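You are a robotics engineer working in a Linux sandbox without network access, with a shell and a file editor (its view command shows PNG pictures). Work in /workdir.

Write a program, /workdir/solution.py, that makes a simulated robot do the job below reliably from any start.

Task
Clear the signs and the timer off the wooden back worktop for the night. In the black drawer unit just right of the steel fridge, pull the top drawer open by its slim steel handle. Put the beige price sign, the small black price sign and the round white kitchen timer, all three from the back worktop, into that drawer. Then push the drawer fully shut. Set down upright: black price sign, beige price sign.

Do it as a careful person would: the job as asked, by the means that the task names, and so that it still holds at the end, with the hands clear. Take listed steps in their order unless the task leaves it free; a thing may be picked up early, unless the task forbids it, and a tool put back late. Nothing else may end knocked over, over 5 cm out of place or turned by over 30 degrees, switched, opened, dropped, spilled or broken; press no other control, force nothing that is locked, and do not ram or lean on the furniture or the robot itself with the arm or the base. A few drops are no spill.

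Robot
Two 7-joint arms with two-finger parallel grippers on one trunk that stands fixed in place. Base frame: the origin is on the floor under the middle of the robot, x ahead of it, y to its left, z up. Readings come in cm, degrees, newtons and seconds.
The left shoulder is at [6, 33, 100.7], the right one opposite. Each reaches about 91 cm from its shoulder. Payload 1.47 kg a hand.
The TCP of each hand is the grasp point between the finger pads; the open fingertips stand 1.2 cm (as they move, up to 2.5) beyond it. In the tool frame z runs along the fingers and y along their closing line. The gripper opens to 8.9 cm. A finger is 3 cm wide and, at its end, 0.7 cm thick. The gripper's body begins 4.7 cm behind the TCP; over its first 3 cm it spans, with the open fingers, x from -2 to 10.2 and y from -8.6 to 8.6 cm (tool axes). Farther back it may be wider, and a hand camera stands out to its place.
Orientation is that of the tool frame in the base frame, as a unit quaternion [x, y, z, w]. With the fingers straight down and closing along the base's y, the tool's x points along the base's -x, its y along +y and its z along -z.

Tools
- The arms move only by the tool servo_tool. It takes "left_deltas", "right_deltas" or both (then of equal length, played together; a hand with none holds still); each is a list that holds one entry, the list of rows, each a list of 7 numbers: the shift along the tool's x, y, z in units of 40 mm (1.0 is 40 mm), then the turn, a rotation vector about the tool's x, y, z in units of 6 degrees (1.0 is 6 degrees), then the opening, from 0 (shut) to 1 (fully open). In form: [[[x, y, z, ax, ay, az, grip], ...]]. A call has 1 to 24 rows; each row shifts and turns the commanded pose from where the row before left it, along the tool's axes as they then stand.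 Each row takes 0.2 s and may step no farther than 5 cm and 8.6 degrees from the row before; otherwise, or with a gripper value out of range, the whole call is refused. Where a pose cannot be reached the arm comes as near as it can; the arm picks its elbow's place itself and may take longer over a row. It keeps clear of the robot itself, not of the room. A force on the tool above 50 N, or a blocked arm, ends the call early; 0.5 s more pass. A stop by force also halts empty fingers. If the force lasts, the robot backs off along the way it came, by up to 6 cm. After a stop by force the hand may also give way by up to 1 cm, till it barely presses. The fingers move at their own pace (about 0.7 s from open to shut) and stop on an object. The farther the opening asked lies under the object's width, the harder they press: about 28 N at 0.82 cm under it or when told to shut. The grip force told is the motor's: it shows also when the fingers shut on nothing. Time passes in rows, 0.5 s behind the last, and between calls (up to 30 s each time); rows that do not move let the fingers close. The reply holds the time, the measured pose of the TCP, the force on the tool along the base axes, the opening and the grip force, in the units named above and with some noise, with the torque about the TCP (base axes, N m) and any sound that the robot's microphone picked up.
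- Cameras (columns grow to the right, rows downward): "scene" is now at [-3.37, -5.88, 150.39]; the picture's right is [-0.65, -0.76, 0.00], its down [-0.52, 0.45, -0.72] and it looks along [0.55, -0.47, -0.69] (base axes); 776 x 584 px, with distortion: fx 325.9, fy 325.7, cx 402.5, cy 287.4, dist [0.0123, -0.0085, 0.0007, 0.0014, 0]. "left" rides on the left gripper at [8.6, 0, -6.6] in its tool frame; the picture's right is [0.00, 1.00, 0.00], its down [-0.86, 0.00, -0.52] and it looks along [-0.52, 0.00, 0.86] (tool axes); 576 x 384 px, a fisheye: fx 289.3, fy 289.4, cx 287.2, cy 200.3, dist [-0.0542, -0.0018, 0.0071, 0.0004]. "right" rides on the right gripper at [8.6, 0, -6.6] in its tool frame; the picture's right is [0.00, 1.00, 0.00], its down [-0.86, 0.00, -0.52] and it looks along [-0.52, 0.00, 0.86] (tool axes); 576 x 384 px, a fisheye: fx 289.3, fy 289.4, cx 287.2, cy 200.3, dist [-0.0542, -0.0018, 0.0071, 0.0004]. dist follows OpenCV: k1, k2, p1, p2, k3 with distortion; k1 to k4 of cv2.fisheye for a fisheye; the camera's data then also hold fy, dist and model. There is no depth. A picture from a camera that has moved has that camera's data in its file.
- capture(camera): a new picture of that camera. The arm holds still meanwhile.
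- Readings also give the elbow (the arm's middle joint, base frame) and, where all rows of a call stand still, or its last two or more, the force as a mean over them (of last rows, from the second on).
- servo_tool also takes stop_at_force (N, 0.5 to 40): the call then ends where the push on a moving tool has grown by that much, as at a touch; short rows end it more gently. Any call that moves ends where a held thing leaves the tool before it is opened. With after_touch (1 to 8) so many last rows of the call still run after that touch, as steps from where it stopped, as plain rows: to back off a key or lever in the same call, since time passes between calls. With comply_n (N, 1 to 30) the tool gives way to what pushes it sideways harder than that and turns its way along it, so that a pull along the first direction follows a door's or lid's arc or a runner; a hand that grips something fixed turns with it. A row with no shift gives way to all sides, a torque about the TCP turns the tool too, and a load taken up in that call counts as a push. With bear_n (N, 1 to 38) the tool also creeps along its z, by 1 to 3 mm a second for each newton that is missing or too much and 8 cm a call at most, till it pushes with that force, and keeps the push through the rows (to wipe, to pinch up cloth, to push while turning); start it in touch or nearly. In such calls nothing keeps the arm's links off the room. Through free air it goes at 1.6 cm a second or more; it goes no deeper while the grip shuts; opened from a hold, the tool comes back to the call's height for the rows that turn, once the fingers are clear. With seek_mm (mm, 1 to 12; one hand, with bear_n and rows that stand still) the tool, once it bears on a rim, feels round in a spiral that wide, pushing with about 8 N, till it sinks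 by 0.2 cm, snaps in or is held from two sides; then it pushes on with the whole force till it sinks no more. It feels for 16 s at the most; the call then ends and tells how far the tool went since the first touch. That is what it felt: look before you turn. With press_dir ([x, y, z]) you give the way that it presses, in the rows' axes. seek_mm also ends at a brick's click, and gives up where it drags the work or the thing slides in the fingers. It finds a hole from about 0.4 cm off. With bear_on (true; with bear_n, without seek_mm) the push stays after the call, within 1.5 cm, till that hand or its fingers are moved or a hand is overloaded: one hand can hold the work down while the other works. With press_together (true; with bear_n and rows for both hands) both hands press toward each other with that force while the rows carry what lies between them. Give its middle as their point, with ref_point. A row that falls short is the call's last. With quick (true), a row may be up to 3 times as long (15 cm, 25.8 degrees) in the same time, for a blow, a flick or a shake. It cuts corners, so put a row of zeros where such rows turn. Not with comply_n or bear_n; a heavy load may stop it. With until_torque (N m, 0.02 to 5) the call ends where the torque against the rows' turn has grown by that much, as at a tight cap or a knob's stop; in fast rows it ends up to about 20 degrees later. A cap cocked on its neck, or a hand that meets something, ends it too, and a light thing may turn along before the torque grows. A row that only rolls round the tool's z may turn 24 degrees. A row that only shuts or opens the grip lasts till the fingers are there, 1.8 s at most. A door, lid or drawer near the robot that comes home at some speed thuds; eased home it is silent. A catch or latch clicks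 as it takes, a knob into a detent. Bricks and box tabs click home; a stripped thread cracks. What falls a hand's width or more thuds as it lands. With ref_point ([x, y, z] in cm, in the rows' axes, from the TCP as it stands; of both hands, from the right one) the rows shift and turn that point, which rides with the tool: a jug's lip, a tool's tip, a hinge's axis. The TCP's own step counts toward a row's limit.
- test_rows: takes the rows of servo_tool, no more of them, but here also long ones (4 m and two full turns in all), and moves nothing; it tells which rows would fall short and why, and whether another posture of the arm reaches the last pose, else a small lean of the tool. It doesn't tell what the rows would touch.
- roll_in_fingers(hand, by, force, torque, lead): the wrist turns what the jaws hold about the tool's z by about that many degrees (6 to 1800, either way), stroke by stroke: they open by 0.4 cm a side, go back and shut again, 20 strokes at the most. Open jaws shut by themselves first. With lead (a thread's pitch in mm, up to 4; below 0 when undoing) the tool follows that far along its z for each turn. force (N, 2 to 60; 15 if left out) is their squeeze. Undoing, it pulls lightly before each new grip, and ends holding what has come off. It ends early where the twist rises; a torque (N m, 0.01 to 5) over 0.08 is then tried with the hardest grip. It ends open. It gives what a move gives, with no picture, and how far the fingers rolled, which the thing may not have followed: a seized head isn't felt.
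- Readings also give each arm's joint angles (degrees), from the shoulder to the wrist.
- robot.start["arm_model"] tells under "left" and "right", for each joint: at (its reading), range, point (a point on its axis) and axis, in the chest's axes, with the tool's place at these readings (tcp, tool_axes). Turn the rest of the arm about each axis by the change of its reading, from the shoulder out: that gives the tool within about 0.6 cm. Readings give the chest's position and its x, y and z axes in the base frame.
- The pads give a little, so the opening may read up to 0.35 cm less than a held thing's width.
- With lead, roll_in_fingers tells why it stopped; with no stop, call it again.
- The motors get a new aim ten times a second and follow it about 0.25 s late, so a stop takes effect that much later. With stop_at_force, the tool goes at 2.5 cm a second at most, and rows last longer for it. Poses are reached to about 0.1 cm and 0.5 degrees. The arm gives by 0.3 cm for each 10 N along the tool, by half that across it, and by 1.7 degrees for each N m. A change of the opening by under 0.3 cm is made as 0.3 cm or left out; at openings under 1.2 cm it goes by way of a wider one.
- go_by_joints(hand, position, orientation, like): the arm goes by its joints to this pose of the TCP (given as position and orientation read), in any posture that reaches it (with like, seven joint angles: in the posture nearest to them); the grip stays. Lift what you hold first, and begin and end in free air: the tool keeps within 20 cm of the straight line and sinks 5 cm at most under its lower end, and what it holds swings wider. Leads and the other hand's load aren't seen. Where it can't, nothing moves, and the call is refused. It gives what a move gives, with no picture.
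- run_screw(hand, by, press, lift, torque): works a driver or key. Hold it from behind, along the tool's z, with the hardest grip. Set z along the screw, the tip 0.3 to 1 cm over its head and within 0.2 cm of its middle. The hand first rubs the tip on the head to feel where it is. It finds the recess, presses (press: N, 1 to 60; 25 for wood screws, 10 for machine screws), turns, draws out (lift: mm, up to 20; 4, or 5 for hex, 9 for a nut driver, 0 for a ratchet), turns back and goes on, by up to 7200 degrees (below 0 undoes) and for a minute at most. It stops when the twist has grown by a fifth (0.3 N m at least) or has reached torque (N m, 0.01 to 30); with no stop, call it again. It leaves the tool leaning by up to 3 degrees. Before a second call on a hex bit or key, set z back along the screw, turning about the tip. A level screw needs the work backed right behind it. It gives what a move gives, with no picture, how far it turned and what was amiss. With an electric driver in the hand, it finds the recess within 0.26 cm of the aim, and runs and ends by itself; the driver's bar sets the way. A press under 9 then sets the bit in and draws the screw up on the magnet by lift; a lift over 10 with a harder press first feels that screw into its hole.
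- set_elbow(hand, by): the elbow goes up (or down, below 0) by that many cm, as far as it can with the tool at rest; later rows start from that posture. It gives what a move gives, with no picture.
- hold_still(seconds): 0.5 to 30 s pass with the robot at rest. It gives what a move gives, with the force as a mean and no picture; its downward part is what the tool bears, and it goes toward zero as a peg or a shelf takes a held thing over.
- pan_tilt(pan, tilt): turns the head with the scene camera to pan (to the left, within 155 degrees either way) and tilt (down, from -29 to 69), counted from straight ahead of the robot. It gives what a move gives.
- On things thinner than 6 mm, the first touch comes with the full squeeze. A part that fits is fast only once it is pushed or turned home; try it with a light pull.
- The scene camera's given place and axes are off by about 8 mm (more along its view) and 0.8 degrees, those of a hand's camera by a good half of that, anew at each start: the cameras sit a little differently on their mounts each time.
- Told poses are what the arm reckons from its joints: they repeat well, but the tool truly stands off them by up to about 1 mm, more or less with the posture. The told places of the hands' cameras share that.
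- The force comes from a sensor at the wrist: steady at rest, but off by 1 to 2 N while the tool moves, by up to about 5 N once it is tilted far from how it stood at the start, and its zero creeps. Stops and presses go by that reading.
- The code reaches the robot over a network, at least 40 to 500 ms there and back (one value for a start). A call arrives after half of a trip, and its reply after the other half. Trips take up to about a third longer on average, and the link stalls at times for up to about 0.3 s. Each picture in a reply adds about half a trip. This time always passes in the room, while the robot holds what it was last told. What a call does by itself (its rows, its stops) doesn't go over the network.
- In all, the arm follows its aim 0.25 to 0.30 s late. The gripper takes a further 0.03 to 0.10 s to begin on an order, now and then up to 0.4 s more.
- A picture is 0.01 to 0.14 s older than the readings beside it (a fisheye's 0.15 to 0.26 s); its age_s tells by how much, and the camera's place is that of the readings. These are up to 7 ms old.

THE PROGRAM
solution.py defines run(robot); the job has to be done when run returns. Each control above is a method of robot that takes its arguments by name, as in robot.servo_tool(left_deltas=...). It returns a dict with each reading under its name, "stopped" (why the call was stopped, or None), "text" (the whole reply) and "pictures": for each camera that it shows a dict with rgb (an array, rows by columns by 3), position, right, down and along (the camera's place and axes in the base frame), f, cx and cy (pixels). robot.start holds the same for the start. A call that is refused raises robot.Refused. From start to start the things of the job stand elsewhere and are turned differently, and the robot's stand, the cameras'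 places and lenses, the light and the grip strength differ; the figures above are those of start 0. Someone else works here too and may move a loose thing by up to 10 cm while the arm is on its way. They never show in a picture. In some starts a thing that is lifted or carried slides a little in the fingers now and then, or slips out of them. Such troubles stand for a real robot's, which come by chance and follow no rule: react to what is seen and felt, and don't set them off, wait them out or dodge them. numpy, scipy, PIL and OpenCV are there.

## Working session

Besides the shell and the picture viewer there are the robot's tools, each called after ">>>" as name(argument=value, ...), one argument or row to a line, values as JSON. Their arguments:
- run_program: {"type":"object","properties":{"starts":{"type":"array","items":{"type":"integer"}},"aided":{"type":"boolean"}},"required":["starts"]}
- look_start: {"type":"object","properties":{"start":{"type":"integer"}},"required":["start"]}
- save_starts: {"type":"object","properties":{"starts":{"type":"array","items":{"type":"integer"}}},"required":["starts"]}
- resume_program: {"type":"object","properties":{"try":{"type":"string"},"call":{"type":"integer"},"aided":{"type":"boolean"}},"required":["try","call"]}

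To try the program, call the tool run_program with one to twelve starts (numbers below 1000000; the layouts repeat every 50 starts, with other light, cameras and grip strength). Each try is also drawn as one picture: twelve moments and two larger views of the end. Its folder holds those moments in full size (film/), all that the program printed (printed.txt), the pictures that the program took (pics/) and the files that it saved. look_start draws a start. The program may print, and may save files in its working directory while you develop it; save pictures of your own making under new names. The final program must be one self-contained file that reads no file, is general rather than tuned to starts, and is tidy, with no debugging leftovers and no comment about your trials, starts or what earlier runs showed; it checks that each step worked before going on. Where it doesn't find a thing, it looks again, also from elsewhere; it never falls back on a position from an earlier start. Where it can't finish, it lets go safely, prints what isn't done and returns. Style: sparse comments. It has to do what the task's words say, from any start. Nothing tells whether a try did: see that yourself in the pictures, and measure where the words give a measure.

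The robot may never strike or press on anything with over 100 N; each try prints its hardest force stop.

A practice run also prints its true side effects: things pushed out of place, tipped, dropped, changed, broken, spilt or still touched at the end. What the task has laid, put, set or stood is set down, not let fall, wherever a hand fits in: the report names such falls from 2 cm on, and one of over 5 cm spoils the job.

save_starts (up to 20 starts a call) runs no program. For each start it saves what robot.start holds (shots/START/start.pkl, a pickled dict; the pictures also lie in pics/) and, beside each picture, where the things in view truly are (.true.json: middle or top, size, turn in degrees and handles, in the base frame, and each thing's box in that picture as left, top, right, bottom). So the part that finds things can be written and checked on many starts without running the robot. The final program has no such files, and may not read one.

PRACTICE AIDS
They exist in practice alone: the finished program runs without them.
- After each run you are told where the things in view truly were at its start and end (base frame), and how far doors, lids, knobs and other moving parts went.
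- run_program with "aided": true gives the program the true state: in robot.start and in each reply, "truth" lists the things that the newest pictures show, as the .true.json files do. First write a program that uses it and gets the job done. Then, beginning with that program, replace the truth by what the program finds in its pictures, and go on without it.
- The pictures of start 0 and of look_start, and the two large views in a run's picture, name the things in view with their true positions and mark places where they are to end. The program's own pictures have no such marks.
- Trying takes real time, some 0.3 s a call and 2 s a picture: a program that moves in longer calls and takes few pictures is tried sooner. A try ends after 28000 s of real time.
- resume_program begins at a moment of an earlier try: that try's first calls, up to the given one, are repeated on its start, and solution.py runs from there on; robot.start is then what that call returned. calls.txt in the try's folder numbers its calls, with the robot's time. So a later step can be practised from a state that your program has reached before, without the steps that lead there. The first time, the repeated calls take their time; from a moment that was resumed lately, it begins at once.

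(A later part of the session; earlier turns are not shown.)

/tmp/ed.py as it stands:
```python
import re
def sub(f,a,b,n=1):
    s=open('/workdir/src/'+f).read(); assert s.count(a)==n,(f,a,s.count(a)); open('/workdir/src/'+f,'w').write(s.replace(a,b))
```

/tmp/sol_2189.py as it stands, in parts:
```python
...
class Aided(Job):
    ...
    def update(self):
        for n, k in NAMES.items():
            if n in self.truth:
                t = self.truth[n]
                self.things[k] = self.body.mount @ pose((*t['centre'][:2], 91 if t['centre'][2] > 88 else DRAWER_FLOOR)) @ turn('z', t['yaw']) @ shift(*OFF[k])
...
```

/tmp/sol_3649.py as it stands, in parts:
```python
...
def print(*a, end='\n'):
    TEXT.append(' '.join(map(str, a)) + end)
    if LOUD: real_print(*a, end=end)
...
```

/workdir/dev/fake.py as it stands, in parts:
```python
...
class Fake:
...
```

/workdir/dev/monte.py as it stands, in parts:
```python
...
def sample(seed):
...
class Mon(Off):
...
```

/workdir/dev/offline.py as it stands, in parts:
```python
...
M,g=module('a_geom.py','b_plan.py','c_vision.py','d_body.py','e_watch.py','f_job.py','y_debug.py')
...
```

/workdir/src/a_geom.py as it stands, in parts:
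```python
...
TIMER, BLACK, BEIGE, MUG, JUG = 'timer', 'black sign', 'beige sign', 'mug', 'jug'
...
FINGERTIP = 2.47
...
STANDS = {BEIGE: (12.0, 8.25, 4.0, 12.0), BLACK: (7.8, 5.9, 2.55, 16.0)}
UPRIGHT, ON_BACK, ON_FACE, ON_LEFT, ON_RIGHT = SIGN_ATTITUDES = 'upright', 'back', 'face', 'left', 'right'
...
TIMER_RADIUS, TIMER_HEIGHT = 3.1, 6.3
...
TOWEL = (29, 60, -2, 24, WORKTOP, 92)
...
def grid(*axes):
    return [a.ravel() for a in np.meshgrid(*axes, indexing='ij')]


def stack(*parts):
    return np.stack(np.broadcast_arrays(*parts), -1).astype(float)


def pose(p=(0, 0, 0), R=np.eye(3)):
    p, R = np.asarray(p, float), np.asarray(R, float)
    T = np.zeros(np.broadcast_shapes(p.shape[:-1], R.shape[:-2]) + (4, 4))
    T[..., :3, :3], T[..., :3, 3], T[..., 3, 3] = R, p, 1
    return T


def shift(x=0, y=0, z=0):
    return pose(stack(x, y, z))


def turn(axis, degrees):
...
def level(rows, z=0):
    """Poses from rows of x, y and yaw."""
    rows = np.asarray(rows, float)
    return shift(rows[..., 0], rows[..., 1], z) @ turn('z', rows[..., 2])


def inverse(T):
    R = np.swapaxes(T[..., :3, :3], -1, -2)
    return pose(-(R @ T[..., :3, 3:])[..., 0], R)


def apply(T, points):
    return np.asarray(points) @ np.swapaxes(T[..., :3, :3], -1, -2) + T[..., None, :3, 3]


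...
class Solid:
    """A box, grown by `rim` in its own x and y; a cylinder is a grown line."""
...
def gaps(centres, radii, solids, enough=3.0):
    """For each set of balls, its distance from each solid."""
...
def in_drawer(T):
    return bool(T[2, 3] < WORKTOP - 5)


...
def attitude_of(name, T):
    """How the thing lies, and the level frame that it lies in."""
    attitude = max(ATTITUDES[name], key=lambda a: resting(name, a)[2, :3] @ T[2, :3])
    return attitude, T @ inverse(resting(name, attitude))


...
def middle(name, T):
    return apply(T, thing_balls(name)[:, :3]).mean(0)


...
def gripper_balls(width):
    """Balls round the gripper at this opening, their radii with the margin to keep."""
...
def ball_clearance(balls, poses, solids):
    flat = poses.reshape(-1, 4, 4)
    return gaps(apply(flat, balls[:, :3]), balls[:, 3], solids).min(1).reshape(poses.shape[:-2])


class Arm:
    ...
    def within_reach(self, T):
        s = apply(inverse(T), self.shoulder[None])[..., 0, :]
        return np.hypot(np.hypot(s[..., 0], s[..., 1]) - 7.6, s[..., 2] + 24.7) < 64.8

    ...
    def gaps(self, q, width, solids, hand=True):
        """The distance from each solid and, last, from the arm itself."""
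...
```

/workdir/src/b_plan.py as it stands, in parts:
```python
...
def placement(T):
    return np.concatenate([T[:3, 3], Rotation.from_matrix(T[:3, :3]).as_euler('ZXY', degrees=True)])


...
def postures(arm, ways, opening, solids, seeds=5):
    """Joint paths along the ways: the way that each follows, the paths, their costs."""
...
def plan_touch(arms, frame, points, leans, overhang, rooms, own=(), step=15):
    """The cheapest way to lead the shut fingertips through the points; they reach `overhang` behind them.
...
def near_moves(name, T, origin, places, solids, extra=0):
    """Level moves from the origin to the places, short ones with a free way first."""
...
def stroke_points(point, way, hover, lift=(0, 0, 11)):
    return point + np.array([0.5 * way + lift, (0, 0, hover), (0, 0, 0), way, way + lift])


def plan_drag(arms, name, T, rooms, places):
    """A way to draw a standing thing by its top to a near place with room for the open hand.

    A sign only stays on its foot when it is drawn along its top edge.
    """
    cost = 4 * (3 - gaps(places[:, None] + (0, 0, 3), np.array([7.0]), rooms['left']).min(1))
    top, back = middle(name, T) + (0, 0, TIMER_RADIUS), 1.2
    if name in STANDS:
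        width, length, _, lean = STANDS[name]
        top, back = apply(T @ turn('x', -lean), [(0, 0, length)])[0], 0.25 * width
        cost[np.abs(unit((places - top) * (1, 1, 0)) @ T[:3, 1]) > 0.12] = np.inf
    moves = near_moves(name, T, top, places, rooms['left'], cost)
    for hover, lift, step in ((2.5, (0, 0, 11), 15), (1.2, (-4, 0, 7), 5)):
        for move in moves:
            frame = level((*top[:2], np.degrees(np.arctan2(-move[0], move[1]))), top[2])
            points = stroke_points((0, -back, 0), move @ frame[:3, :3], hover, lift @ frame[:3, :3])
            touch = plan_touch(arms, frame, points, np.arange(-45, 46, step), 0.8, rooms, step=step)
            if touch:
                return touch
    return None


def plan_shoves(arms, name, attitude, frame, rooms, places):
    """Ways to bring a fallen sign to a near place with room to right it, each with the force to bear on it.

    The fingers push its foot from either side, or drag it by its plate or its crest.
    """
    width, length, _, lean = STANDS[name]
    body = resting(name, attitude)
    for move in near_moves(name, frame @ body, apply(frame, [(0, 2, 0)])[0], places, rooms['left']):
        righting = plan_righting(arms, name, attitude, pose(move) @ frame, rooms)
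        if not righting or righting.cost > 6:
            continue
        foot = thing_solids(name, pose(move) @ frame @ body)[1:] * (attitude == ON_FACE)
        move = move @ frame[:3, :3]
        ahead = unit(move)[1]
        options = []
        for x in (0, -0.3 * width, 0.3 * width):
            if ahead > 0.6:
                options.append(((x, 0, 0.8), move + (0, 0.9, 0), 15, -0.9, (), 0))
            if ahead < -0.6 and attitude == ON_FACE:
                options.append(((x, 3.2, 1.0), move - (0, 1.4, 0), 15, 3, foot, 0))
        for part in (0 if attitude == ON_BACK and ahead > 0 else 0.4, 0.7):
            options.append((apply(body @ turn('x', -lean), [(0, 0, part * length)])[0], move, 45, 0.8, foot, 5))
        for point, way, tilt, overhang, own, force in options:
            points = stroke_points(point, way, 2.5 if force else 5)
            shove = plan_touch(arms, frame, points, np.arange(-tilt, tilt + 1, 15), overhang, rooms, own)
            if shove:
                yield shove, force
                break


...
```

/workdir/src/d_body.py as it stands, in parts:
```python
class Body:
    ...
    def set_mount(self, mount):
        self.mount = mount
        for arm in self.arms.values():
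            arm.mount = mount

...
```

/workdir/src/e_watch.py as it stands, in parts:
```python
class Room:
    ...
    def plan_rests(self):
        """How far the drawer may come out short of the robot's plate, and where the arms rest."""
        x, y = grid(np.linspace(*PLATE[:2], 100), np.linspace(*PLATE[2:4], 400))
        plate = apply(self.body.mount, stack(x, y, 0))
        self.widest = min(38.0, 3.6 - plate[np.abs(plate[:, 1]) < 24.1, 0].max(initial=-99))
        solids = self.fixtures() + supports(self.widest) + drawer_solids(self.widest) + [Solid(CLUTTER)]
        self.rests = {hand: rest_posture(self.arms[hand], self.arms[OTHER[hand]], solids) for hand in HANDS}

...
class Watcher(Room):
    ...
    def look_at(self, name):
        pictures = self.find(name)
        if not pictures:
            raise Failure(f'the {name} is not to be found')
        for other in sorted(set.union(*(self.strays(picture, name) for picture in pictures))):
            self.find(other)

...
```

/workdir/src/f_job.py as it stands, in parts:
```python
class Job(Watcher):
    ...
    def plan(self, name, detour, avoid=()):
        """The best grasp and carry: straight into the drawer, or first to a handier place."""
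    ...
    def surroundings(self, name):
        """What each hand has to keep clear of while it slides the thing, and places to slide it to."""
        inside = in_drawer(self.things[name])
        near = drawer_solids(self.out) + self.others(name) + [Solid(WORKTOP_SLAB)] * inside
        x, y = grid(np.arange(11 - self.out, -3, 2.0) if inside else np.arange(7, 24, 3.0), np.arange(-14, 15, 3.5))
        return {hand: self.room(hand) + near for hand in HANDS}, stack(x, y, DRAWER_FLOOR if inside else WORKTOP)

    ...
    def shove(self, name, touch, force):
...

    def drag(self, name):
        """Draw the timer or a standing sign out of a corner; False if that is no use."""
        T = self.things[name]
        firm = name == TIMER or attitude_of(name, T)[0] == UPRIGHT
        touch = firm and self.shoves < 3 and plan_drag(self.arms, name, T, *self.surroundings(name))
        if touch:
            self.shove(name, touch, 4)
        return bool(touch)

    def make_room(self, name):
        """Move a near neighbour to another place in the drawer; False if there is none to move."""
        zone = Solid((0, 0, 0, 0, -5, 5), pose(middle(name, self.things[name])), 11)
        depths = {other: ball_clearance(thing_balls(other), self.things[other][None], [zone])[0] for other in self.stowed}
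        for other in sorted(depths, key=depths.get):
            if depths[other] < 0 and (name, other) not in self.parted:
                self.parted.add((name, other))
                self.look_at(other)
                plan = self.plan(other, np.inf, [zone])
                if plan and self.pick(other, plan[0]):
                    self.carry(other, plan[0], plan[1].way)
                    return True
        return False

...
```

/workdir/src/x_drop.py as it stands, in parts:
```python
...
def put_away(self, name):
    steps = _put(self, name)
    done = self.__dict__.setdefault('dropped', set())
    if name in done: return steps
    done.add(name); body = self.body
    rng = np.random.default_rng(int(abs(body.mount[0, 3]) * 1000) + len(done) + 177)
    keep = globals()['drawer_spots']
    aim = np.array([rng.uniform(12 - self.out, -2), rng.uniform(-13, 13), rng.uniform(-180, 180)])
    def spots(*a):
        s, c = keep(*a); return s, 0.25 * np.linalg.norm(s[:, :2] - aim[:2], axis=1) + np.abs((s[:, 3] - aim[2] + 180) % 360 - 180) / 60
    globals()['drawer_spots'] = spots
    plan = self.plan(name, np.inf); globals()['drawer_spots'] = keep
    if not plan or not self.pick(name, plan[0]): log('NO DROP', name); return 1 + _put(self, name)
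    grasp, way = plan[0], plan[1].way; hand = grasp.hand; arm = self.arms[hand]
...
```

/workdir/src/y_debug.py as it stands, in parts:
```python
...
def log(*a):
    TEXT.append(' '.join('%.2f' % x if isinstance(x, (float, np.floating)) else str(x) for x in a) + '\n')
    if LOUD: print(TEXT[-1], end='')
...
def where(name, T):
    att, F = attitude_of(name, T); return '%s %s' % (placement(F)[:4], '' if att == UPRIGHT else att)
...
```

View /tmp/sheet.png

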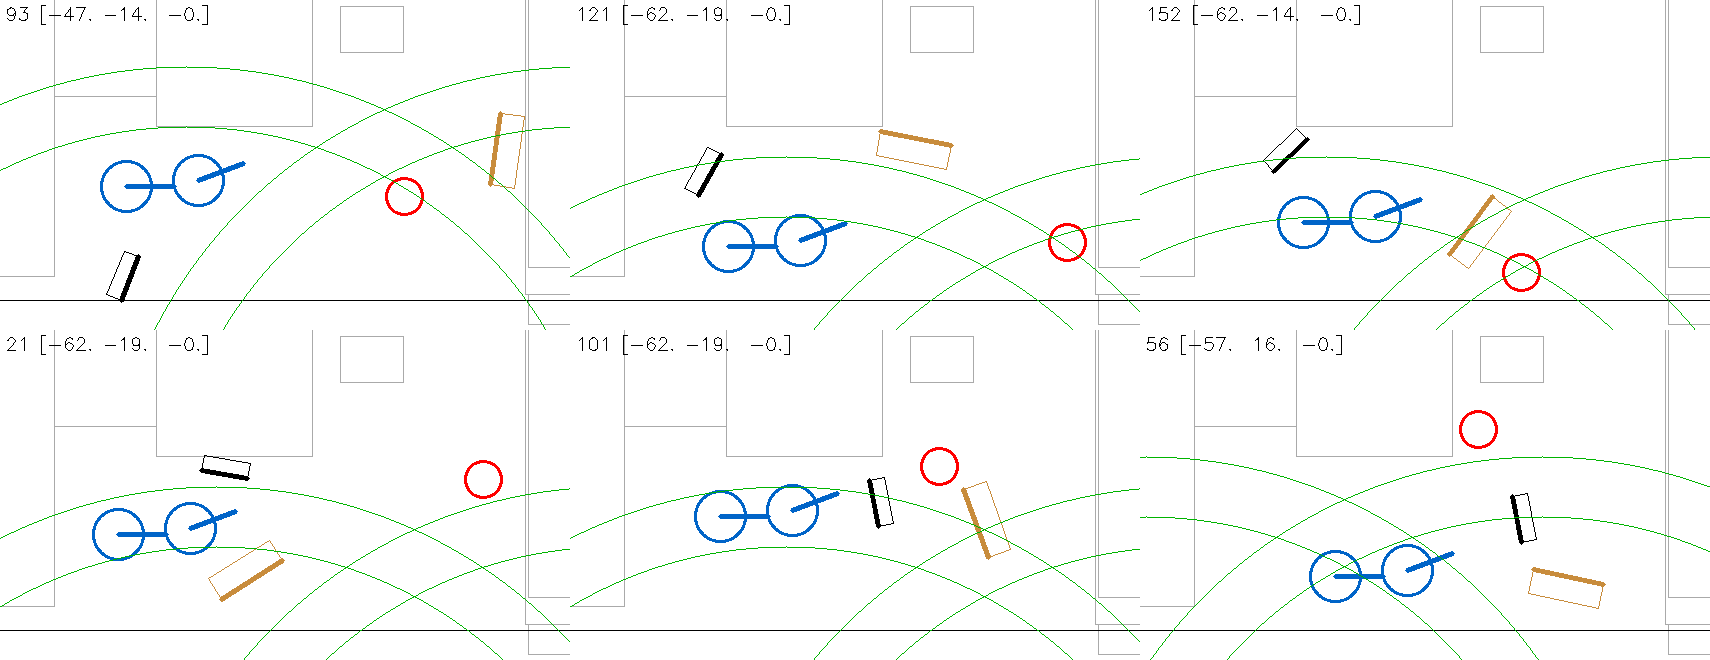

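```bash
cd /workdir/dev; cat > /tmp/t5.py <<'E'
import sys; sys.path[:0]=['/workdir/dev']
from monte import *
globals().update({k:v for k,v in g.items() if k not in ('run','__name__','__file__','__builtins__','time')})
def setup(seed,name):
    i,things=sample(seed); r=Fake(M,i); j=Mon(r); j.body.set_mount(r.mount); j.plan_rests(); j.out=min(j.widest,29); j.unsure=False
    j.things={k:v for k,v in things.items() if k in (name,MUG,JUG)}; return j
if __name__=='__main__':
 for seed in map(int,sys.argv[1:]):
  name={93:BEIGE,79:TIMER}.get(seed,BLACK); j=setup(seed,name); T=j.things[name]
  rooms,places=j.surroundings(name); balls=gripper_balls(0)
  print(seed,name,placement(T)[:4])
  if name==TIMER: pts={0:middle(name,T)+(0,0,3.1)}
  else:
    width,length,depth,lean=STANDS[name]; pts={a:apply(T@turn('x',-lean),[(a*width,0,length)])[0] for a in (-.3,0,.3)}
  for a,P in pts.items():
    for hand,arm in j.arms.items():
      hd,pitch,roll=grid(np.arange(-90,91,10),np.arange(20,91,5),np.arange(0,360,30))
      tools=pose(P)@turn('z',hd)@turn('y',90+pitch)@turn('z',roll)@shift(z=-FINGERTIP)
      gap=ball_clearance(balls,tools,rooms[hand]); ok=np.nonzero(arm.within_reach(tools)&(gap>-1))[0]
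      if not len(ok): continue
      w,path,c=postures(arm,tools[ok,None],0,rooms[hand],3)
      i=ok[w[np.isfinite(c)]]; i=np.unique(i); i=i[np.argsort(-gap[i])]
      print('  ',a,hand,(gap[i]>0).sum(),[(round(float(gap[k]),1),int(hd[k]),int(pitch[k]),int(roll[k])) for k in i[:3]], 'maxpitch',pitch[i].max(initial=0))
E
export OMP_NUM_THREADS=1 OPENBLAS_NUM_THREADS=1; python3 /tmp/t5.py 13 24 35 69 > /tmp/a.txt & python3 /tmp/t5.py 93 121 152 79 > /tmp/b.txt; wait; cat /tmp/a.txt /tmp/b.txt
```

```text
13 black sign [ 27.5  29.1  91.  -76.9]
   -0.3 left 43 [(1.4, 10, 65, 240), (1.3, 30, 60, 150), (1.2, 40, 60, 150)] maxpitch 65
   0 left 42 [(1.3, 20, 60, 150), (1.2, 10, 60, 150), (1.0, 0, 65, 270)] maxpitch 65
   0.3 left 44 [(1.2, -10, 60, 120), (1.1, 0, 65, 120), (0.9, -20, 55, 120)] maxpitch 65
24 black sign [22.8 19.6 91.  76.4]
   -0.3 right 70 [(1.0, 90, 70, 60), (1.0, 90, 70, 240), (0.9, 80, 70, 60)] maxpitch 75
   0 right 67 [(1.5, 90, 65, 240), (1.4, 70, 70, 210), (1.3, 90, 65, 210)] maxpitch 70
   0.3 right 44 [(2.0, 90, 60, 240), (1.7, 70, 65, 210), (1.6, 90, 60, 210)] maxpitch 65
35 black sign [ 24.7  24.5  91.  112.7]
   -0.3 left 220 [(2.4, 40, 70, 180), (2.2, 30, 70, 180), (2.2, -10, 75, 180)] maxpitch 75
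   0 left 235 [(2.4, -20, 75, 180), (2.2, 60, 65, 210), (2.2, 0, 75, 210)] maxpitch 75
   0.3 left 183 [(2.1, 40, 75, 240), (2.0, 40, 75, 210), (2.0, 30, 75, 210)] maxpitch 75
69 black sign [21.8 27.8 91.  79.8]
   -0.3 left 13 [(0.4, 10, 75, 30), (0.4, 10, 75, 210), (0.4, 0, 75, 210)] maxpitch 75
   0 left 7 [(0.3, 50, 65, 60), (0.3, 50, 65, 240), (0.2, 40, 70, 60)] maxpitch 70
   0.3 left 9 [(0.4, 10, 70, 180), (0.4, 30, 70, 210), (0.3, 20, 70, 180)] maxpitch 70
93 beige sign [ 25.2 -32.6  91.  171.9]
   -0.3 left 255 [(2.6, -60, 20, 330), (2.6, -60, 20, 150), (2.6, -70, 20, 330)] maxpitch 45
   -0.3 right 317 [(2.6, -60, 20, 150), (2.6, -60, 20, 330), (2.6, -70, 20, 150)] maxpitch 60
   0 left 421 [(3.0, -90, 20, 30), (3.0, -90, 20, 60), (3.0, -90, 20, 90)] maxpitch 50
   0 right 375 [(3.0, -70, 20, 150), (3.0, -70, 20, 120), (3.0, -70, 20, 330)] maxpitch 65
   0.3 left 615 [(3.0, -60, 20, 90), (3.0, -60, 25, 180), (3.0, -60, 25, 150)] maxpitch 60
   0.3 right 536 [(3.0, -80, 35, 30), (3.0, -80, 35, 60), (3.0, -80, 35, 90)] maxpitch 70
121 black sign [ 20.8  26.7  91.  -29. ]
   -0.3 left 171 [(3.0, -10, 70, 150), (3.0, 0, 70, 150), (2.7, 10, 70, 150)] maxpitch 70
   0 left 190 [(2.8, -20, 65, 150), (2.4, -10, 65, 150), (2.3, -20, 65, 120)] maxpitch 65
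   0.3 left 256 [(2.9, 10, 65, 210), (2.7, -20, 60, 180), (2.7, 10, 65, 150)] maxpitch 65
152 black sign [ 24.1  24.9  91.  -46. ]
   -0.3 left 65 [(2.3, -10, 65, 150), (2.2, -20, 60, 120), (2.1, 0, 65, 150)] maxpitch 65
   0 left 56 [(2.1, -20, 60, 120), (1.6, -20, 60, 150), (1.5, -30, 55, 150)] maxpitch 60
   0.3 left 55 [(1.5, -20, 55, 120), (1.3, 30, 55, 240), (1.1, -30, 50, 90)] maxpitch 55
79 timer [  31.6  -32.6   91.  -148.5]
   0 right 41 [(3.0, -30, 20, 90), (3.0, -30, 20, 60), (3.0, -30, 20, 150)] maxpitch 35
```

```bash
cd /tmp; cat > /tmp/e3.py <<'E'
from ed import sub
s=open('/workdir/src/b_plan.py').read()
a=s.index('def plan_drag('); b=s.index('def plan_shoves(')
s=s[:a]+'''def plan_drags(arms, name, T, rooms, places):
    """Ways to draw a standing thing by its top toward the places; a sign only stays upright along its top edge."""
    top, back, cost = middle(name, T) + (0, 0, TIMER_RADIUS), 1.2, 0
    if name in STANDS:
        width, length, _, lean = STANDS[name]
        top, back = apply(T @ turn('x', -lean), [(0, 0, length)])[0], 0.25 * width
        along, veer = grid((-17, -13, -9, -5, 5, 9, 13, 17), (-0.25, 0, 0.15))
        handy, places = cKDTree(places), apply(T, stack(along, veer * np.abs(along), 0) + (0, length * np.sin(np.radians(lean)), 0))
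        cost = np.where(in_drawer(T) | (places[:, 0] > width / 2), handy.query(places)[0] + 25 * np.abs(veer), np.inf)
    crowding = 3 - gaps(places[:, None] + (0, 0, 3), np.array([7.0]), rooms['left']).min(1)
    for move in near_moves(name, T, top, places, rooms['left'] + [Solid(TOWEL)], cost + 4 * crowding):
        frame = level((*top[:2], np.degrees(np.arctan2(-move[0], move[1]))), top[2])
        for hover, lift, step in ((2.5, (0, 0, 11), 15), (1.2, (-4, 0, 7), 5)):
            points = stroke_points((0, -back, 0), move @ frame[:3, :3], hover, lift @ frame[:3, :3])
            touch = plan_touch(arms, frame, points, np.arange(-45, 46, step), 0.8, rooms, step=step)
            if touch:
                yield move, touch
                break


'''+s[b:]
open('/workdir/src/b_plan.py','w').write(s)
s=open('/workdir/src/f_job.py').read()
a=s.index('    def drag('); b=s.index('    def make_room(')
s=s[:a]+'''    def drag(self, name):
        """Draw the timer or a standing sign to where a hand can take it; False if that is no use."""
        T = self.things[name]
        if self.shoves < 3 and (name == TIMER or attitude_of(name, T)[0] == UPRIGHT):
            for move, touch in plan_drags(self.arms, name, T, *self.surroundings(name)):
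                self.things[name] = pose(move) @ T
                plan, self.things[name] = self.plan(name, 0), T
                if plan:
                    self.shove(name, touch, 4)
                    return True
        return False

'''+s[b:]
open('/workdir/src/f_job.py','w').write(s)
E
python3 e3.py
cat > /tmp/t6.py <<'E'
import sys; sys.path[:0]=['/tmp']
from t5 import *
for seed in map(int,sys.argv[1:]):
  name={93:BEIGE,79:TIMER}.get(seed,BLACK); j=setup(seed,name); T=j.things[name]; t0=time.time()
  print(seed,name,placement(T)[:4])
  for move,touch in plan_drags(j.arms,name,T,*j.surroundings(name)):
    j.things[name]=pose(move)@T; p=j.plan(name,0); z=touch.way[2][:3,2]
    print('  ',move[:2],'veer',(move@T[:3,1]).round(1),touch.hand,round(touch.cost,1),'pitch',np.degrees(np.arcsin(-z[2])).round(),p and (round(p[0].cost,1),round(p[1].cost,1)),round(time.time()-t0),flush=True)
    if p: break
  print('  t',round(time.time()-t0))
E
export OMP_NUM_THREADS=1 OPENBLAS_NUM_THREADS=1; python3 /tmp/t6.py 13 24 35 69 21 > /tmp/a.txt 2>&1 & python3 /tmp/t6.py 93 121 152 79 > /tmp/b.txt 2>&1; wait; cat /tmp/a.txt /tmp/b.txt | sed 's/np.float64//g'
```

```text
13 black sign [ 27.5  29.1  91.  -76.9]
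   [-1.1  4.9] veer 0.0 left 5.8 pitch 55.0 None 2
   [-0.4  5. ] veer 0.8 left 4.4 pitch 55.0 None 4
  t 6
24 black sign [22.8 19.6 91.  76.4]
   [1.2 4.9] veer 0.0 right 5.0 pitch 42.0 ((13.4), (5.9)) 19
  t 19
35 black sign [ 24.7  24.5  91.  112.7]
   [ 1.2 -4.9] veer 0.7 left 4.3 pitch 60.0 ((10.2), (18.0)) 24
  t 24
69 black sign [21.8 27.8 91.  79.8]
  t 10
21 black sign [  25.9   12.5   91.  -100.2]
   [-2.1 -4.7] veer -1.2 left 5.7 pitch 42.0 ((10.7), (2.3)) 13
  t 13
93 beige sign [ 25.2 -32.6  91.  171.9]
   [-4.8  1.9] veer -1.3 left 2.5 pitch 43.0 ((9.1), (2.0)) 13
  t 13
121 black sign [ 20.8  26.7  91.  -29. ]
   [-4.4  2.4] veer 0.0 left 2.0 pitch 63.0 None 2
   [-4.   3.1] veer 0.8 left 1.4 pitch 62.0 ((12.6), (6.6)) 10
  t 10
152 black sign [ 24.1  24.9  91.  -46. ]
   [-3.5  3.6] veer 0.0 left 2.2 pitch 58.0 None 2
   [-2.9  4.1] veer 0.8 left 1.7 pitch 58.0 None 4
   [-4.4  2.7] veer -1.2 left 4.7 pitch 54.0 None 6
   [-6.3  6.5] veer 0.0 left 3.9 pitch 58.0 ((13.2), (5.6)) 14
  t 14
79 timer [  31.6  -32.6   91.  -148.5]
  t 17
```

```bash
cd /workdir; cat > src/x_drag.py <<'E'

_put = Job.put_away
def put_away(self, name):
    done = self.__dict__.setdefault('dragged', set())
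    if name in STANDS and name not in done:
        done.add(name)
        rng = np.random.default_rng(int(abs(self.body.mount[0, 3]) * 1000) + len(done))
        for k in range(2):
            self.look_at(name); T = self.things[name]
            if attitude_of(name, T)[0] != UPRIGHT: break
            keep = globals()['near_moves']
            globals()['near_moves'] = lambda name, T, origin, places, solids, extra: keep(name, T, origin, places, solids, np.where(np.isfinite(extra), rng.uniform(0, 30, len(places)), np.inf))
            found = list(islice(plan_drags(self.arms, name, T, *self.surroundings(name)), 1))
            globals()['near_moves'] = keep
            if not found: log('NO DRAG', name); break
            move, touch = found[0]; z = touch.way[2][:3, 2] @ T[:3, :3]
            self.shove(name, touch, 4); guess = self.things[name]; self.look_at(name); U = self.things[name]
            log('DRAG', name, 'asked', (move @ T[:3, :3])[:2], 'finger', (inverse(T) @ guess)[:2, 3], 'got', placement(inverse(T) @ U)[[0, 1, 3]], attitude_of(name, U)[0], 'tool', z, 'closing', touch.way[2][:3, 1] @ T[:3, :3])
    return _put(self, name)
Job.put_away = put_away
E
bash dev/build.sh a_geom.py b_plan.py c_vision.py d_body.py e_watch.py f_job.py y_debug.py x_drag.py
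```

```text
1866 /workdir/solution.py
```

>>> run_program(
  starts=[2,6,8,16,24,48],
  aided=true,
)

```text
start 2: the program ran to its end; ended at 684 s after 315 calls; force stops 0; side effects: none; picture: runs/048_start2/film.png
truly, at the start (base frame, cm): top right back counter drawer middle [83.5, 9.0, 78.8], slid to 3.0 (shut 0.0, open 47.5); kitchen timer middle [77.9, -24.2, 92.7], turned 117.0 degrees; price sign middle [79.5, -0.4, 93.9], turned -110.0 degrees; beige price sign middle [90.0, -12.1, 95.0], turned -103.0 degrees; oven door middle [65.1, -46.0, 122.9], turned to 0.0 degrees (shut 0.0, open 88.0)
truly, at the end (base frame, cm): top right back counter drawer middle [86.5, 9.0, 78.8], slid to 0.0 (shut 0.0, open 47.5); kitchen timer middle [84.0, -3.4, 78.5], turned 133.0 degrees; price sign middle [84.6, 10.4, 79.6], turned -135.0 degrees; beige price sign middle [78.7, 17.7, 80.8], turned -106.0 degrees; oven stop key middle [65.2, -34.3, 153.0], slid to -0.0 (shut 0.0, open 0.2); oven time dial middle [64.1, -34.3, 147.5], turned to 0.0 degrees (shut 0.0, open 180.0); oven start key middle [65.2, -57.7, 153.0], slid to -0.0 (shut 0.0, open 0.2); right espresso machine steam knob middle [70.6, 55.5, 129.2], turned to 0.0 degrees (shut 0.0, open 90.0)
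truly, parts that move: top right back counter drawer slides from 0 (shut) to 475 (open) mm: 30 at the start, -0 to 283.6 on the way, 0 at the end; oven door turns from 0 (shut) to 88 (open) degrees: 0 at the start, 0 to 0 on the way, 0 at the end; right espresso machine steam knob turns from 0 (shut) to 90 (open) degrees: 0 at the start, 0 to 0 on the way, 0 at the end; dial turns from 0 (shut) to 355 (open) degrees: 0 at the start, 0 to 0 on the way, 0 at the end; right espresso machine brew knob turns from 0 (shut) to 60 (open) degrees: 0 at the start, 0 to 0 on the way, 0 at the end; oven power switch turns from -9 (shut) to 9 (open) degrees: 9 at the start, 9 to 9 on the way, 9 at the end; second right back counter drawer slides from 0 (shut) to 475 (open) mm: 0 at the start, 0 to 0 on the way, 0 at the end; third right back counter drawer slides from 0 (shut) to 475 (open) mm: 0 at the start, 0 to 0 on the way, 0 at the end
Done.

start 6: the program ran to its end; ended at 659 s after 307 calls; force stops 0; side effects: none; picture: runs/048_start6/film.png
truly, at the start (base frame, cm): top right back counter drawer middle [83.6, 19.0, 78.8], slid to 3.0 (shut 0.0, open 47.5); kitchen timer middle [65.0, 2.9, 92.7], turned -12.0 degrees; price sign middle [82.1, 3.7, 93.9], turned -5.0 degrees; beige price sign middle [80.2, -5.7, 95.0], turned 71.0 degrees; dial middle [65.0, 2.9, 95.8], turned to 0.0 degrees (shut 0.0, open 355.0); oven door middle [65.1, -36.0, 122.9], turned to 0.0 degrees (shut 0.0, open 88.0); oven time dial middle [64.1, -24.3, 147.5], turned to 0.0 degrees (shut 0.0, open 180.0)
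truly, at the end (base frame, cm): top right back counter drawer middle [86.6, 19.0, 78.8], slid to 0.0 (shut 0.0, open 47.5); kitchen timer middle [78.6, 8.8, 78.5], turned -24.0 degrees; price sign middle [84.8, 32.0, 79.6], turned 45.0 degrees; beige price sign middle [82.2, 20.6, 80.8], turned 120.0 degrees; oven stop key middle [65.2, -24.3, 153.0], slid to -0.0 (shut 0.0, open 0.2); oven time dial middle [64.1, -24.3, 147.5], turned to 0.0 degrees (shut 0.0, open 180.0); oven start key middle [65.2, -47.7, 153.0], slid to -0.0 (shut 0.0, open 0.2); oven door middle [65.1, -36.0, 122.9], turned to 0.0 degrees (shut 0.0, open 88.0)
truly, parts that move: top right back counter drawer slides from 0 (shut) to 475 (open) mm: 30 at the start, -0 to 284.6 on the way, 0 at the end; dial turns from 0 (shut) to 355 (open) degrees: 0 at the start, 0 to 0 on the way, 0 at the end; oven door turns from 0 (shut) to 88 (open) degrees: 0 at the start, 0 to 0 on the way, 0 at the end; oven time dial turns from 0 (shut) to 180 (open) degrees: 0 at the start, 0 to 0 on the way, 0 at the end; coffee grinder speed dial turns from 0 (shut) to 120 (open) degrees: 0 at the start, 0 to 0 on the way, 0 at the end; oven power switch turns from -9 (shut) to 9 (open) degrees: 9 at the start, 9 to 9 on the way, 9 at the end; second right back counter drawer slides from 0 (shut) to 475 (open) mm: 0 at the start, 0 to 0 on the way, 0 at the end; third right back counter drawer slides from 0 (shut) to 475 (open) mm: 0 at the start, 0 to 0 on the way, 0 at the end
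Done.

start 8: the program ran to its end; ended at 778 s after 322 calls; force stops 0; side effects: none; picture: runs/048_start8/film.png
truly, at the start (base frame, cm): top right back counter drawer middle [73.5, 9.0, 78.8], slid to 3.0 (shut 0.0, open 47.5); kitchen timer middle [88.9, -13.8, 92.7], turned -67.0 degrees; price sign middle [65.0, -13.7, 93.9], turned 109.0 degrees; beige price sign middle [82.0, 1.2, 95.0], turned 49.0 degrees; oven door middle [55.1, -46.0, 122.9], turned to 0.0 degrees (shut 0.0, open 88.0); mug middle [72.5, 23.0, 95.7], turned -70.0 degrees
truly, at the end (base frame, cm): top right back counter drawer middle [76.5, 9.0, 78.8], slid to -0.0 (shut 0.0, open 47.5); kitchen timer middle [70.3, 6.3, 78.5], turned -67.0 degrees; price sign middle [71.1, -4.1, 79.6], turned 105.0 degrees; beige price sign middle [68.7, 17.9, 80.8], turned 120.0 degrees; oven stop key middle [55.2, -34.3, 153.0], slid to -0.0 (shut 0.0, open 0.2); oven time dial middle [54.1, -34.3, 147.5], turned to 0.0 degrees (shut 0.0, open 180.0); oven start key middle [55.2, -57.7, 153.0], slid to -0.0 (shut 0.0, open 0.2); right espresso machine steam knob middle [60.6, 55.5, 129.2], turned to 0.0 degrees (shut 0.0, open 90.0); oven door middle [55.1, -46.0, 122.9], turned to 0.0 degrees (shut 0.0, open 88.0)
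truly, parts that move: top right back counter drawer slides from 0 (shut) to 475 (open) mm: 30 at the start, -0 to 286.7 on the way, -0 at the end; oven door turns from 0 (shut) to 88 (open) degrees: 0 at the start, 0 to 0 on the way, 0 at the end; right espresso machine steam knob turns from 0 (shut) to 90 (open) degrees: 0 at the start, 0 to 0 on the way, 0 at the end; coffee grinder speed dial turns from 0 (shut) to 120 (open) degrees: 0 at the start, 0 to 0 on the way, 0 at the end; dial turns from 0 (shut) to 355 (open) degrees: 0 at the start, 0 to 0.2 on the way, 0.1 at the end; oven power switch turns from -9 (shut) to 9 (open) degrees: 9 at the start, 9 to 9 on the way, 9 at the end; second right back counter drawer slides from 0 (shut) to 475 (open) mm: 0 at the start, 0 to 0 on the way, 0 at the end; third right back counter drawer slides from 0 (shut) to 475 (open) mm: 0 at the start, 0 to 0 on the way, 0 at the end
Done.

start 16: the program ran to its end; ended at 685 s after 292 calls; force stops 0; side effects: none; picture: runs/048_start16/film.png
truly, at the start (base frame, cm): top right back counter drawer middle [78.6, 14.0, 78.8], slid to 3.0 (shut 0.0, open 47.5); kitchen timer middle [72.2, -14.3, 92.7], turned -41.0 degrees; price sign middle [70.2, -5.1, 93.9], turned -15.0 degrees; beige price sign middle [87.8, 5.5, 95.0], turned 1.0 degrees; oven door middle [60.1, -41.0, 122.9], turned to 0.0 degrees (shut 0.0, open 88.0); dial middle [72.2, -14.3, 95.8], turned to 0.0 degrees (shut 0.0, open 355.0)
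truly, at the end (base frame, cm): top right back counter drawer middle [81.6, 14.0, 78.8], slid to 0.0 (shut 0.0, open 47.5); kitchen timer middle [75.3, 1.2, 78.5], turned -41.0 degrees; top right back counter drawer inside top [88.1, 14.0, 76.8], turned -90.0 degrees; price sign middle [79.7, 16.5, 79.6], turned 75.0 degrees; beige price sign middle [73.5, 23.6, 80.8], turned 90.0 degrees; oven stop key middle [60.2, -29.3, 153.0], slid to -0.0 (shut 0.0, open 0.2); oven time dial middle [59.1, -29.3, 147.5], turned to 0.0 degrees (shut 0.0, open 180.0); oven start key middle [60.2, -52.7, 153.0], slid to -0.0 (shut 0.0, open 0.2); oven door middle [60.1, -41.0, 122.9], turned to 0.0 degrees (shut 0.0, open 88.0); right espresso machine steam knob middle [65.6, 60.5, 129.2], turned to 0.0 degrees (shut 0.0, open 90.0)
truly, parts that move: top right back counter drawer slides from 0 (shut) to 475 (open) mm: 30 at the start, -0 to 288 on the way, 0 at the end; oven door turns from 0 (shut) to 88 (open) degrees: 0 at the start, 0 to 0 on the way, 0 at the end; dial turns from 0 (shut) to 355 (open) degrees: 0 at the start, 0 to 0 on the way, 0 at the end; right espresso machine steam knob turns from 0 (shut) to 90 (open) degrees: 0 at the start, 0 to 0 on the way, 0 at the end; coffee grinder speed dial turns from 0 (shut) to 120 (open) degrees: 0 at the start, 0 to 0 on the way, 0 at the end; oven power switch turns from -9 (shut) to 9 (open) degrees: 9 at the start, 9 to 9 on the way, 9 at the end; second right back counter drawer slides from 0 (shut) to 475 (open) mm: 0 at the start, 0 to 0 on the way, 0 at the end; third right back counter drawer slides from 0 (shut) to 475 (open) mm: 0 at the start, 0 to 0 on the way, 0 at the end
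Done.

start 24: the program ran to its end; ended at 767 s after 339 calls; force stops 0; side effects: none; picture: runs/048_start24/film.png
truly, at the start (base frame, cm): top right back counter drawer middle [78.5, 9.0, 78.8], slid to 3.0 (shut 0.0, open 47.5); kitchen timer middle [65.7, -1.4, 92.7], turned -110.0 degrees; price sign middle [82.7, 8.4, 93.9], turned -3.0 degrees; beige price sign middle [75.1, -14.5, 95.0], turned -98.0 degrees; oven door middle [60.1, -46.0, 122.9], turned to 0.0 degrees (shut 0.0, open 88.0); dial middle [65.7, -1.4, 95.8], turned to 0.0 degrees (shut 0.0, open 355.0)
truly, at the end (base frame, cm): top right back counter drawer middle [81.5, 9.0, 78.8], slid to 0.0 (shut 0.0, open 47.5); kitchen timer middle [71.8, 16.3, 78.5], turned -107.0 degrees; price sign middle [79.9, 22.4, 79.6], turned 60.0 degrees; beige price sign middle [73.6, -1.2, 80.8], turned -90.0 degrees; oven stop key middle [60.2, -34.3, 153.0], slid to -0.0 (shut 0.0, open 0.2); oven time dial middle [59.1, -34.3, 147.5], turned to 0.0 degrees (shut 0.0, open 180.0); oven start key middle [60.2, -57.7, 153.0], slid to -0.0 (shut 0.0, open 0.2); right espresso machine steam knob middle [65.6, 55.5, 129.2], turned to 0.0 degrees (shut 0.0, open 90.0); oven door middle [60.1, -46.0, 122.9], turned to 0.0 degrees (shut 0.0, open 88.0)
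truly, parts that move: top right back counter drawer slides from 0 (shut) to 475 (open) mm: 30 at the start, -0 to 287.1 on the way, 0 at the end; oven door turns from 0 (shut) to 88 (open) degrees: 0 at the start, 0 to 0 on the way, 0 at the end; dial turns from 0 (shut) to 355 (open) degrees: 0 at the start, 0 to 0 on the way, 0 at the end; right espresso machine steam knob turns from 0 (shut) to 90 (open) degrees: 0 at the start, 0 to 0 on the way, 0 at the end; coffee grinder speed dial turns from 0 (shut) to 120 (open) degrees: 0 at the start, 0 to 0 on the way, 0 at the end; right espresso machine brew knob turns from 0 (shut) to 60 (open) degrees: 0 at the start, 0 to 0 on the way, 0 at the end; oven power switch turns from -9 (shut) to 9 (open) degrees: 9 at the start, 9 to 9 on the way, 9 at the end; second right back counter drawer slides from 0 (shut) to 475 (open) mm: 0 at the start, 0 to 0 on the way, 0 at the end
Done.

start 48: the program ran to its end; ended at 719 s after 299 calls; force stops 0; side effects: none; picture: runs/048_start48/film.png
truly, at the start (base frame, cm): top right back counter drawer middle [78.5, 9.0, 78.8], slid to 3.0 (shut 0.0, open 47.5); kitchen timer middle [64.2, -18.4, 92.7], turned -57.0 degrees; price sign middle [84.0, 28.5, 93.9], turned 76.0 degrees; beige price sign middle [73.7, 9.7, 95.0], turned -129.0 degrees; dial middle [64.2, -18.4, 95.8], turned to 0.0 degrees (shut 0.0, open 355.0)
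truly, at the end (base frame, cm): top right back counter drawer middle [81.5, 9.0, 78.8], slid to -0.0 (shut 0.0, open 47.5); kitchen timer middle [75.6, -3.5, 78.5], turned -57.0 degrees; price sign middle [78.1, 7.2, 79.6], turned 60.0 degrees; beige price sign middle [77.0, 17.9, 80.8], turned -135.0 degrees; oven stop key middle [60.2, -34.3, 153.0], slid to -0.0 (shut 0.0, open 0.2); oven time dial middle [59.1, -34.3, 147.5], turned to 0.0 degrees (shut 0.0, open 180.0); oven start key middle [60.2, -57.7, 153.0], slid to -0.0 (shut 0.0, open 0.2); right espresso machine steam knob middle [65.6, 55.5, 129.2], turned to 0.0 degrees (shut 0.0, open 90.0); oven door middle [60.1, -46.0, 122.9], turned to 0.0 degrees (shut 0.0, open 88.0)
truly, parts that move: top right back counter drawer slides from 0 (shut) to 475 (open) mm: 30 at the start, -0 to 288 on the way, -0 at the end; dial turns from 0 (shut) to 355 (open) degrees: 0 at the start, 0 to 0 on the way, 0 at the end; right espresso machine steam knob turns from 0 (shut) to 90 (open) degrees: 0 at the start, 0 to 0 on the way, 0 at the end; oven door turns from 0 (shut) to 88 (open) degrees: 0 at the start, 0 to 0 on the way, 0 at the end; coffee grinder speed dial turns from 0 (shut) to 120 (open) degrees: 0 at the start, 0 to 0 on the way, 0 at the end; right espresso machine brew knob turns from 0 (shut) to 60 (open) degrees: 0 at the start, 0 to 0 on the way, 0 at the end; oven power switch turns from -9 (shut) to 9 (open) degrees: 9 at the start, 9 to 9 on the way, 9 at the end; second right back counter drawer slides from 0 (shut) to 475 (open) mm: 0 at the start, 0 to 0 on the way, 0 at the end
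Done.
```

```bash
cd /workdir; grep -h "DRAG\|^TIP\|STOP\|RAISED\|WRONG\|UNCONF" runs/048_*/notes.txt | sed 's/  */ /g' | cut -c1-170
```

```text
DRAG beige sign asked [-9. -2.2] finger [-8.8 -2.3] got [-8.7 -2.2 -0.4] upright tool [ 0.7 -0.5 -0.5] closing [-0.7 -0.2 -0.7]
DRAG beige sign asked [9. 1.4] finger [8.8 1.1] got [9. 1.5 0.9] upright tool [ 0.7 -0.2 -0.7] closing [0.7 0.1 0.7]
DRAG black sign asked [ 5. -1.3] finger [ 4.9 -1.2] got [ 5.1 -1.3 3.6] upright tool [ 0.5 -0.1 -0.9] closing [-0.2 -1. 0. ]
DRAG black sign asked [ 9. -2.2] finger [ 9. -2.2] got [ 8.9 -2.2 -1.4] upright tool [ 0.7 -0.2 -0.7] closing [ 0.7 -0.2 0.7]
DRAG beige sign asked [-5. -0.] finger [-4.9 0. ] got [-4.8 0.1 -0.4] upright tool [-0. 0.9 -0.5] closing [-0. 0.5 0.9]
DRAG beige sign asked [5. 0.7] finger [0. 0.] got [-0.3 0.3 -2.7] upright tool [-0.3 0.8 -0.5] closing [0.1 0.5 0.8]
DRAG black sign asked [ 5. -1.2] finger [ 5. -1.2] got [ 5.2 -1.5 -2.8] upright tool [-0.4 0.4 -0.8] closing [-0.8 0.2 0.5]
DRAG black sign asked [-5. -1.2] finger [-5. -1.3] got [-1.8 0.9 -1.3] upright tool [ 0.1 0.5 -0.8] closing [0.9 0.2 0.3]
DRAG beige sign asked [5. 0.8] finger [5. 0.8] got [ 4.6 1.2 -2.5] upright tool [ 0.1 0.5 -0.8] closing [1. 0.1 0.3]
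DRAG beige sign asked [-5. 0.7] finger [-4.8 0.7] got [-4.8 0.7 1.5] upright tool [ 0.3 0.5 -0.8] closing [0. 0.9 0.5]
DRAG black sign asked [-5. -1.2] finger [-5. -1.3] got [-4.8 -1.1 -3.2] upright tool [ 0.5 -0.1 -0.8] closing [-0.8 -0.2 -0.5]
DRAG black sign asked [-5. -1.3] finger [-4.9 -1.2] got [-4.6 -1.2 -0.3] upright tool [ 0.5 -0.1 -0.8] closing [-0.8 -0.2 -0.5]
DRAG beige sign asked [5. 0.] finger [ 5. -0.] got [ 2.2 0.8 -2.4] upright tool [-0.2 0.3 -0.9] closing [-0.1 -1. -0.3]
DRAG beige sign asked [ 5. -1.2] finger [ 4.8 -1.2] got [ 4.9 -1.3 0.8] upright tool [-0.2 0.3 -0.9] closing [0.3 0.9 0.3]
DRAG black sign asked [-13. 1.9] finger [-8.7 1.3] got [-3.5 -0.8 3.3] upright tool [-0.1 -0.5 -0.9] closing [-1. 0.1 0. ]
DRAG black sign asked [-9. 1.4] finger [-9.3 1.3] got [-2.8 -0.9 5.5] upright tool [-0.1 -0.5 -0.9] closing [-1. 0.1 0. ]
DRAG beige sign asked [-5. -1.3] finger [0. 0.] got [ 0.4 -0.3 -0.1] upright tool [-0. -0.7 -0.7] closing [-0.3 0.6 -0.7]
DRAG beige sign asked [-5. 0.] finger [-5. -0.] got [-4.8 -0. -0.9] upright tool [-0. -0.7 -0.7] closing [ 0. 0.7 -0.7]
DRAG black sign asked [-5. 0.8] finger [-5. 0.8] got [-5.1 1.2 1.2] upright tool [ 0.7 -0.1 -0.7] closing [ 0.7 -0.1 0.7]
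DRAG black sign asked [ 5. -0.] finger [ 4.9 -0. ] got [ 5.3 -0.4 -1.6] upright tool [ 0.5 -0.3 -0.8] closing [0.9 0. 0.5]
DRAG beige sign asked [-5. -0.] finger [-4.9 0.2] got [-4.9 0.1 -0.5] upright tool [ 0.7 -0.3 -0.7] closing [-0.7 -0. -0.7]
DRAG beige sign asked [-5. 0.] finger [-4.9 -0. ] got [-4.8 -0.2 3.5] upright tool [ 0.5 -0.3 -0.8] closing [0.9 0. 0.5]
DRAG black sign asked [-5. -0.] finger [-4.8 -0.1] got [-4.8 -0.2 0.1] upright tool [-0.3 0. -1. ] closing [-1. -0. 0.3]
DRAG black sign asked [-5. -0.] finger [-4.8 -0.1] got [-4.8 -0.4 2.9] upright tool [-0.5 0. -0.9] closing [0. 1. 0.]
```

```bash
cd /tmp; cat > /tmp/e4.py <<'E'
from ed import sub
sub('f_job.py','if self.shoves < 3 and (name','if self.shoves < 5 and (name')
sub('b_plan.py','''        top, back = apply(T @ turn('x', -lean), [(0, 0, length)])[0], 0.25 * width
        along, veer = grid((-17, -13, -9, -5, 5, 9, 13, 17), (-0.25, 0, 0.15))
        handy, places = cKDTree(places), apply(T, stack(along, veer * np.abs(along), 0) + (0, length * np.sin(np.radians(lean)), 0))
        cost = np.where(in_drawer(T) | (places[:, 0] > width / 2), handy.query(places)[0] + 25 * np.abs(veer), np.inf)
''','''        top, back = apply(T @ turn('x', -lean), [(0, 0, length)])[0], 0.25 * width
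        along, veer = grid((-17, -13, -9, -5, 5, 9, 13, 17), (-0.25, 0, 0.15))
        ends = (*top[:2], T[2, 3]) + stack(along, veer * np.abs(along), 0) @ T[:3, :3].T
        cost = np.where(in_drawer(T) | (ends[:, 0] > width / 2), cKDTree(places).query(ends)[0] + 25 * np.abs(veer), np.inf)
        places = ends
''')
E
python3 e4.py; cd /workdir; sed -i 's/len(done) + 177/len(done) + 277/' src/x_drop.py; bash dev/build.sh a_geom.py b_plan.py c_vision.py d_body.py e_watch.py f_job.py y_debug.py x_drop.py
```

```text
1881 /workdir/solution.py
```

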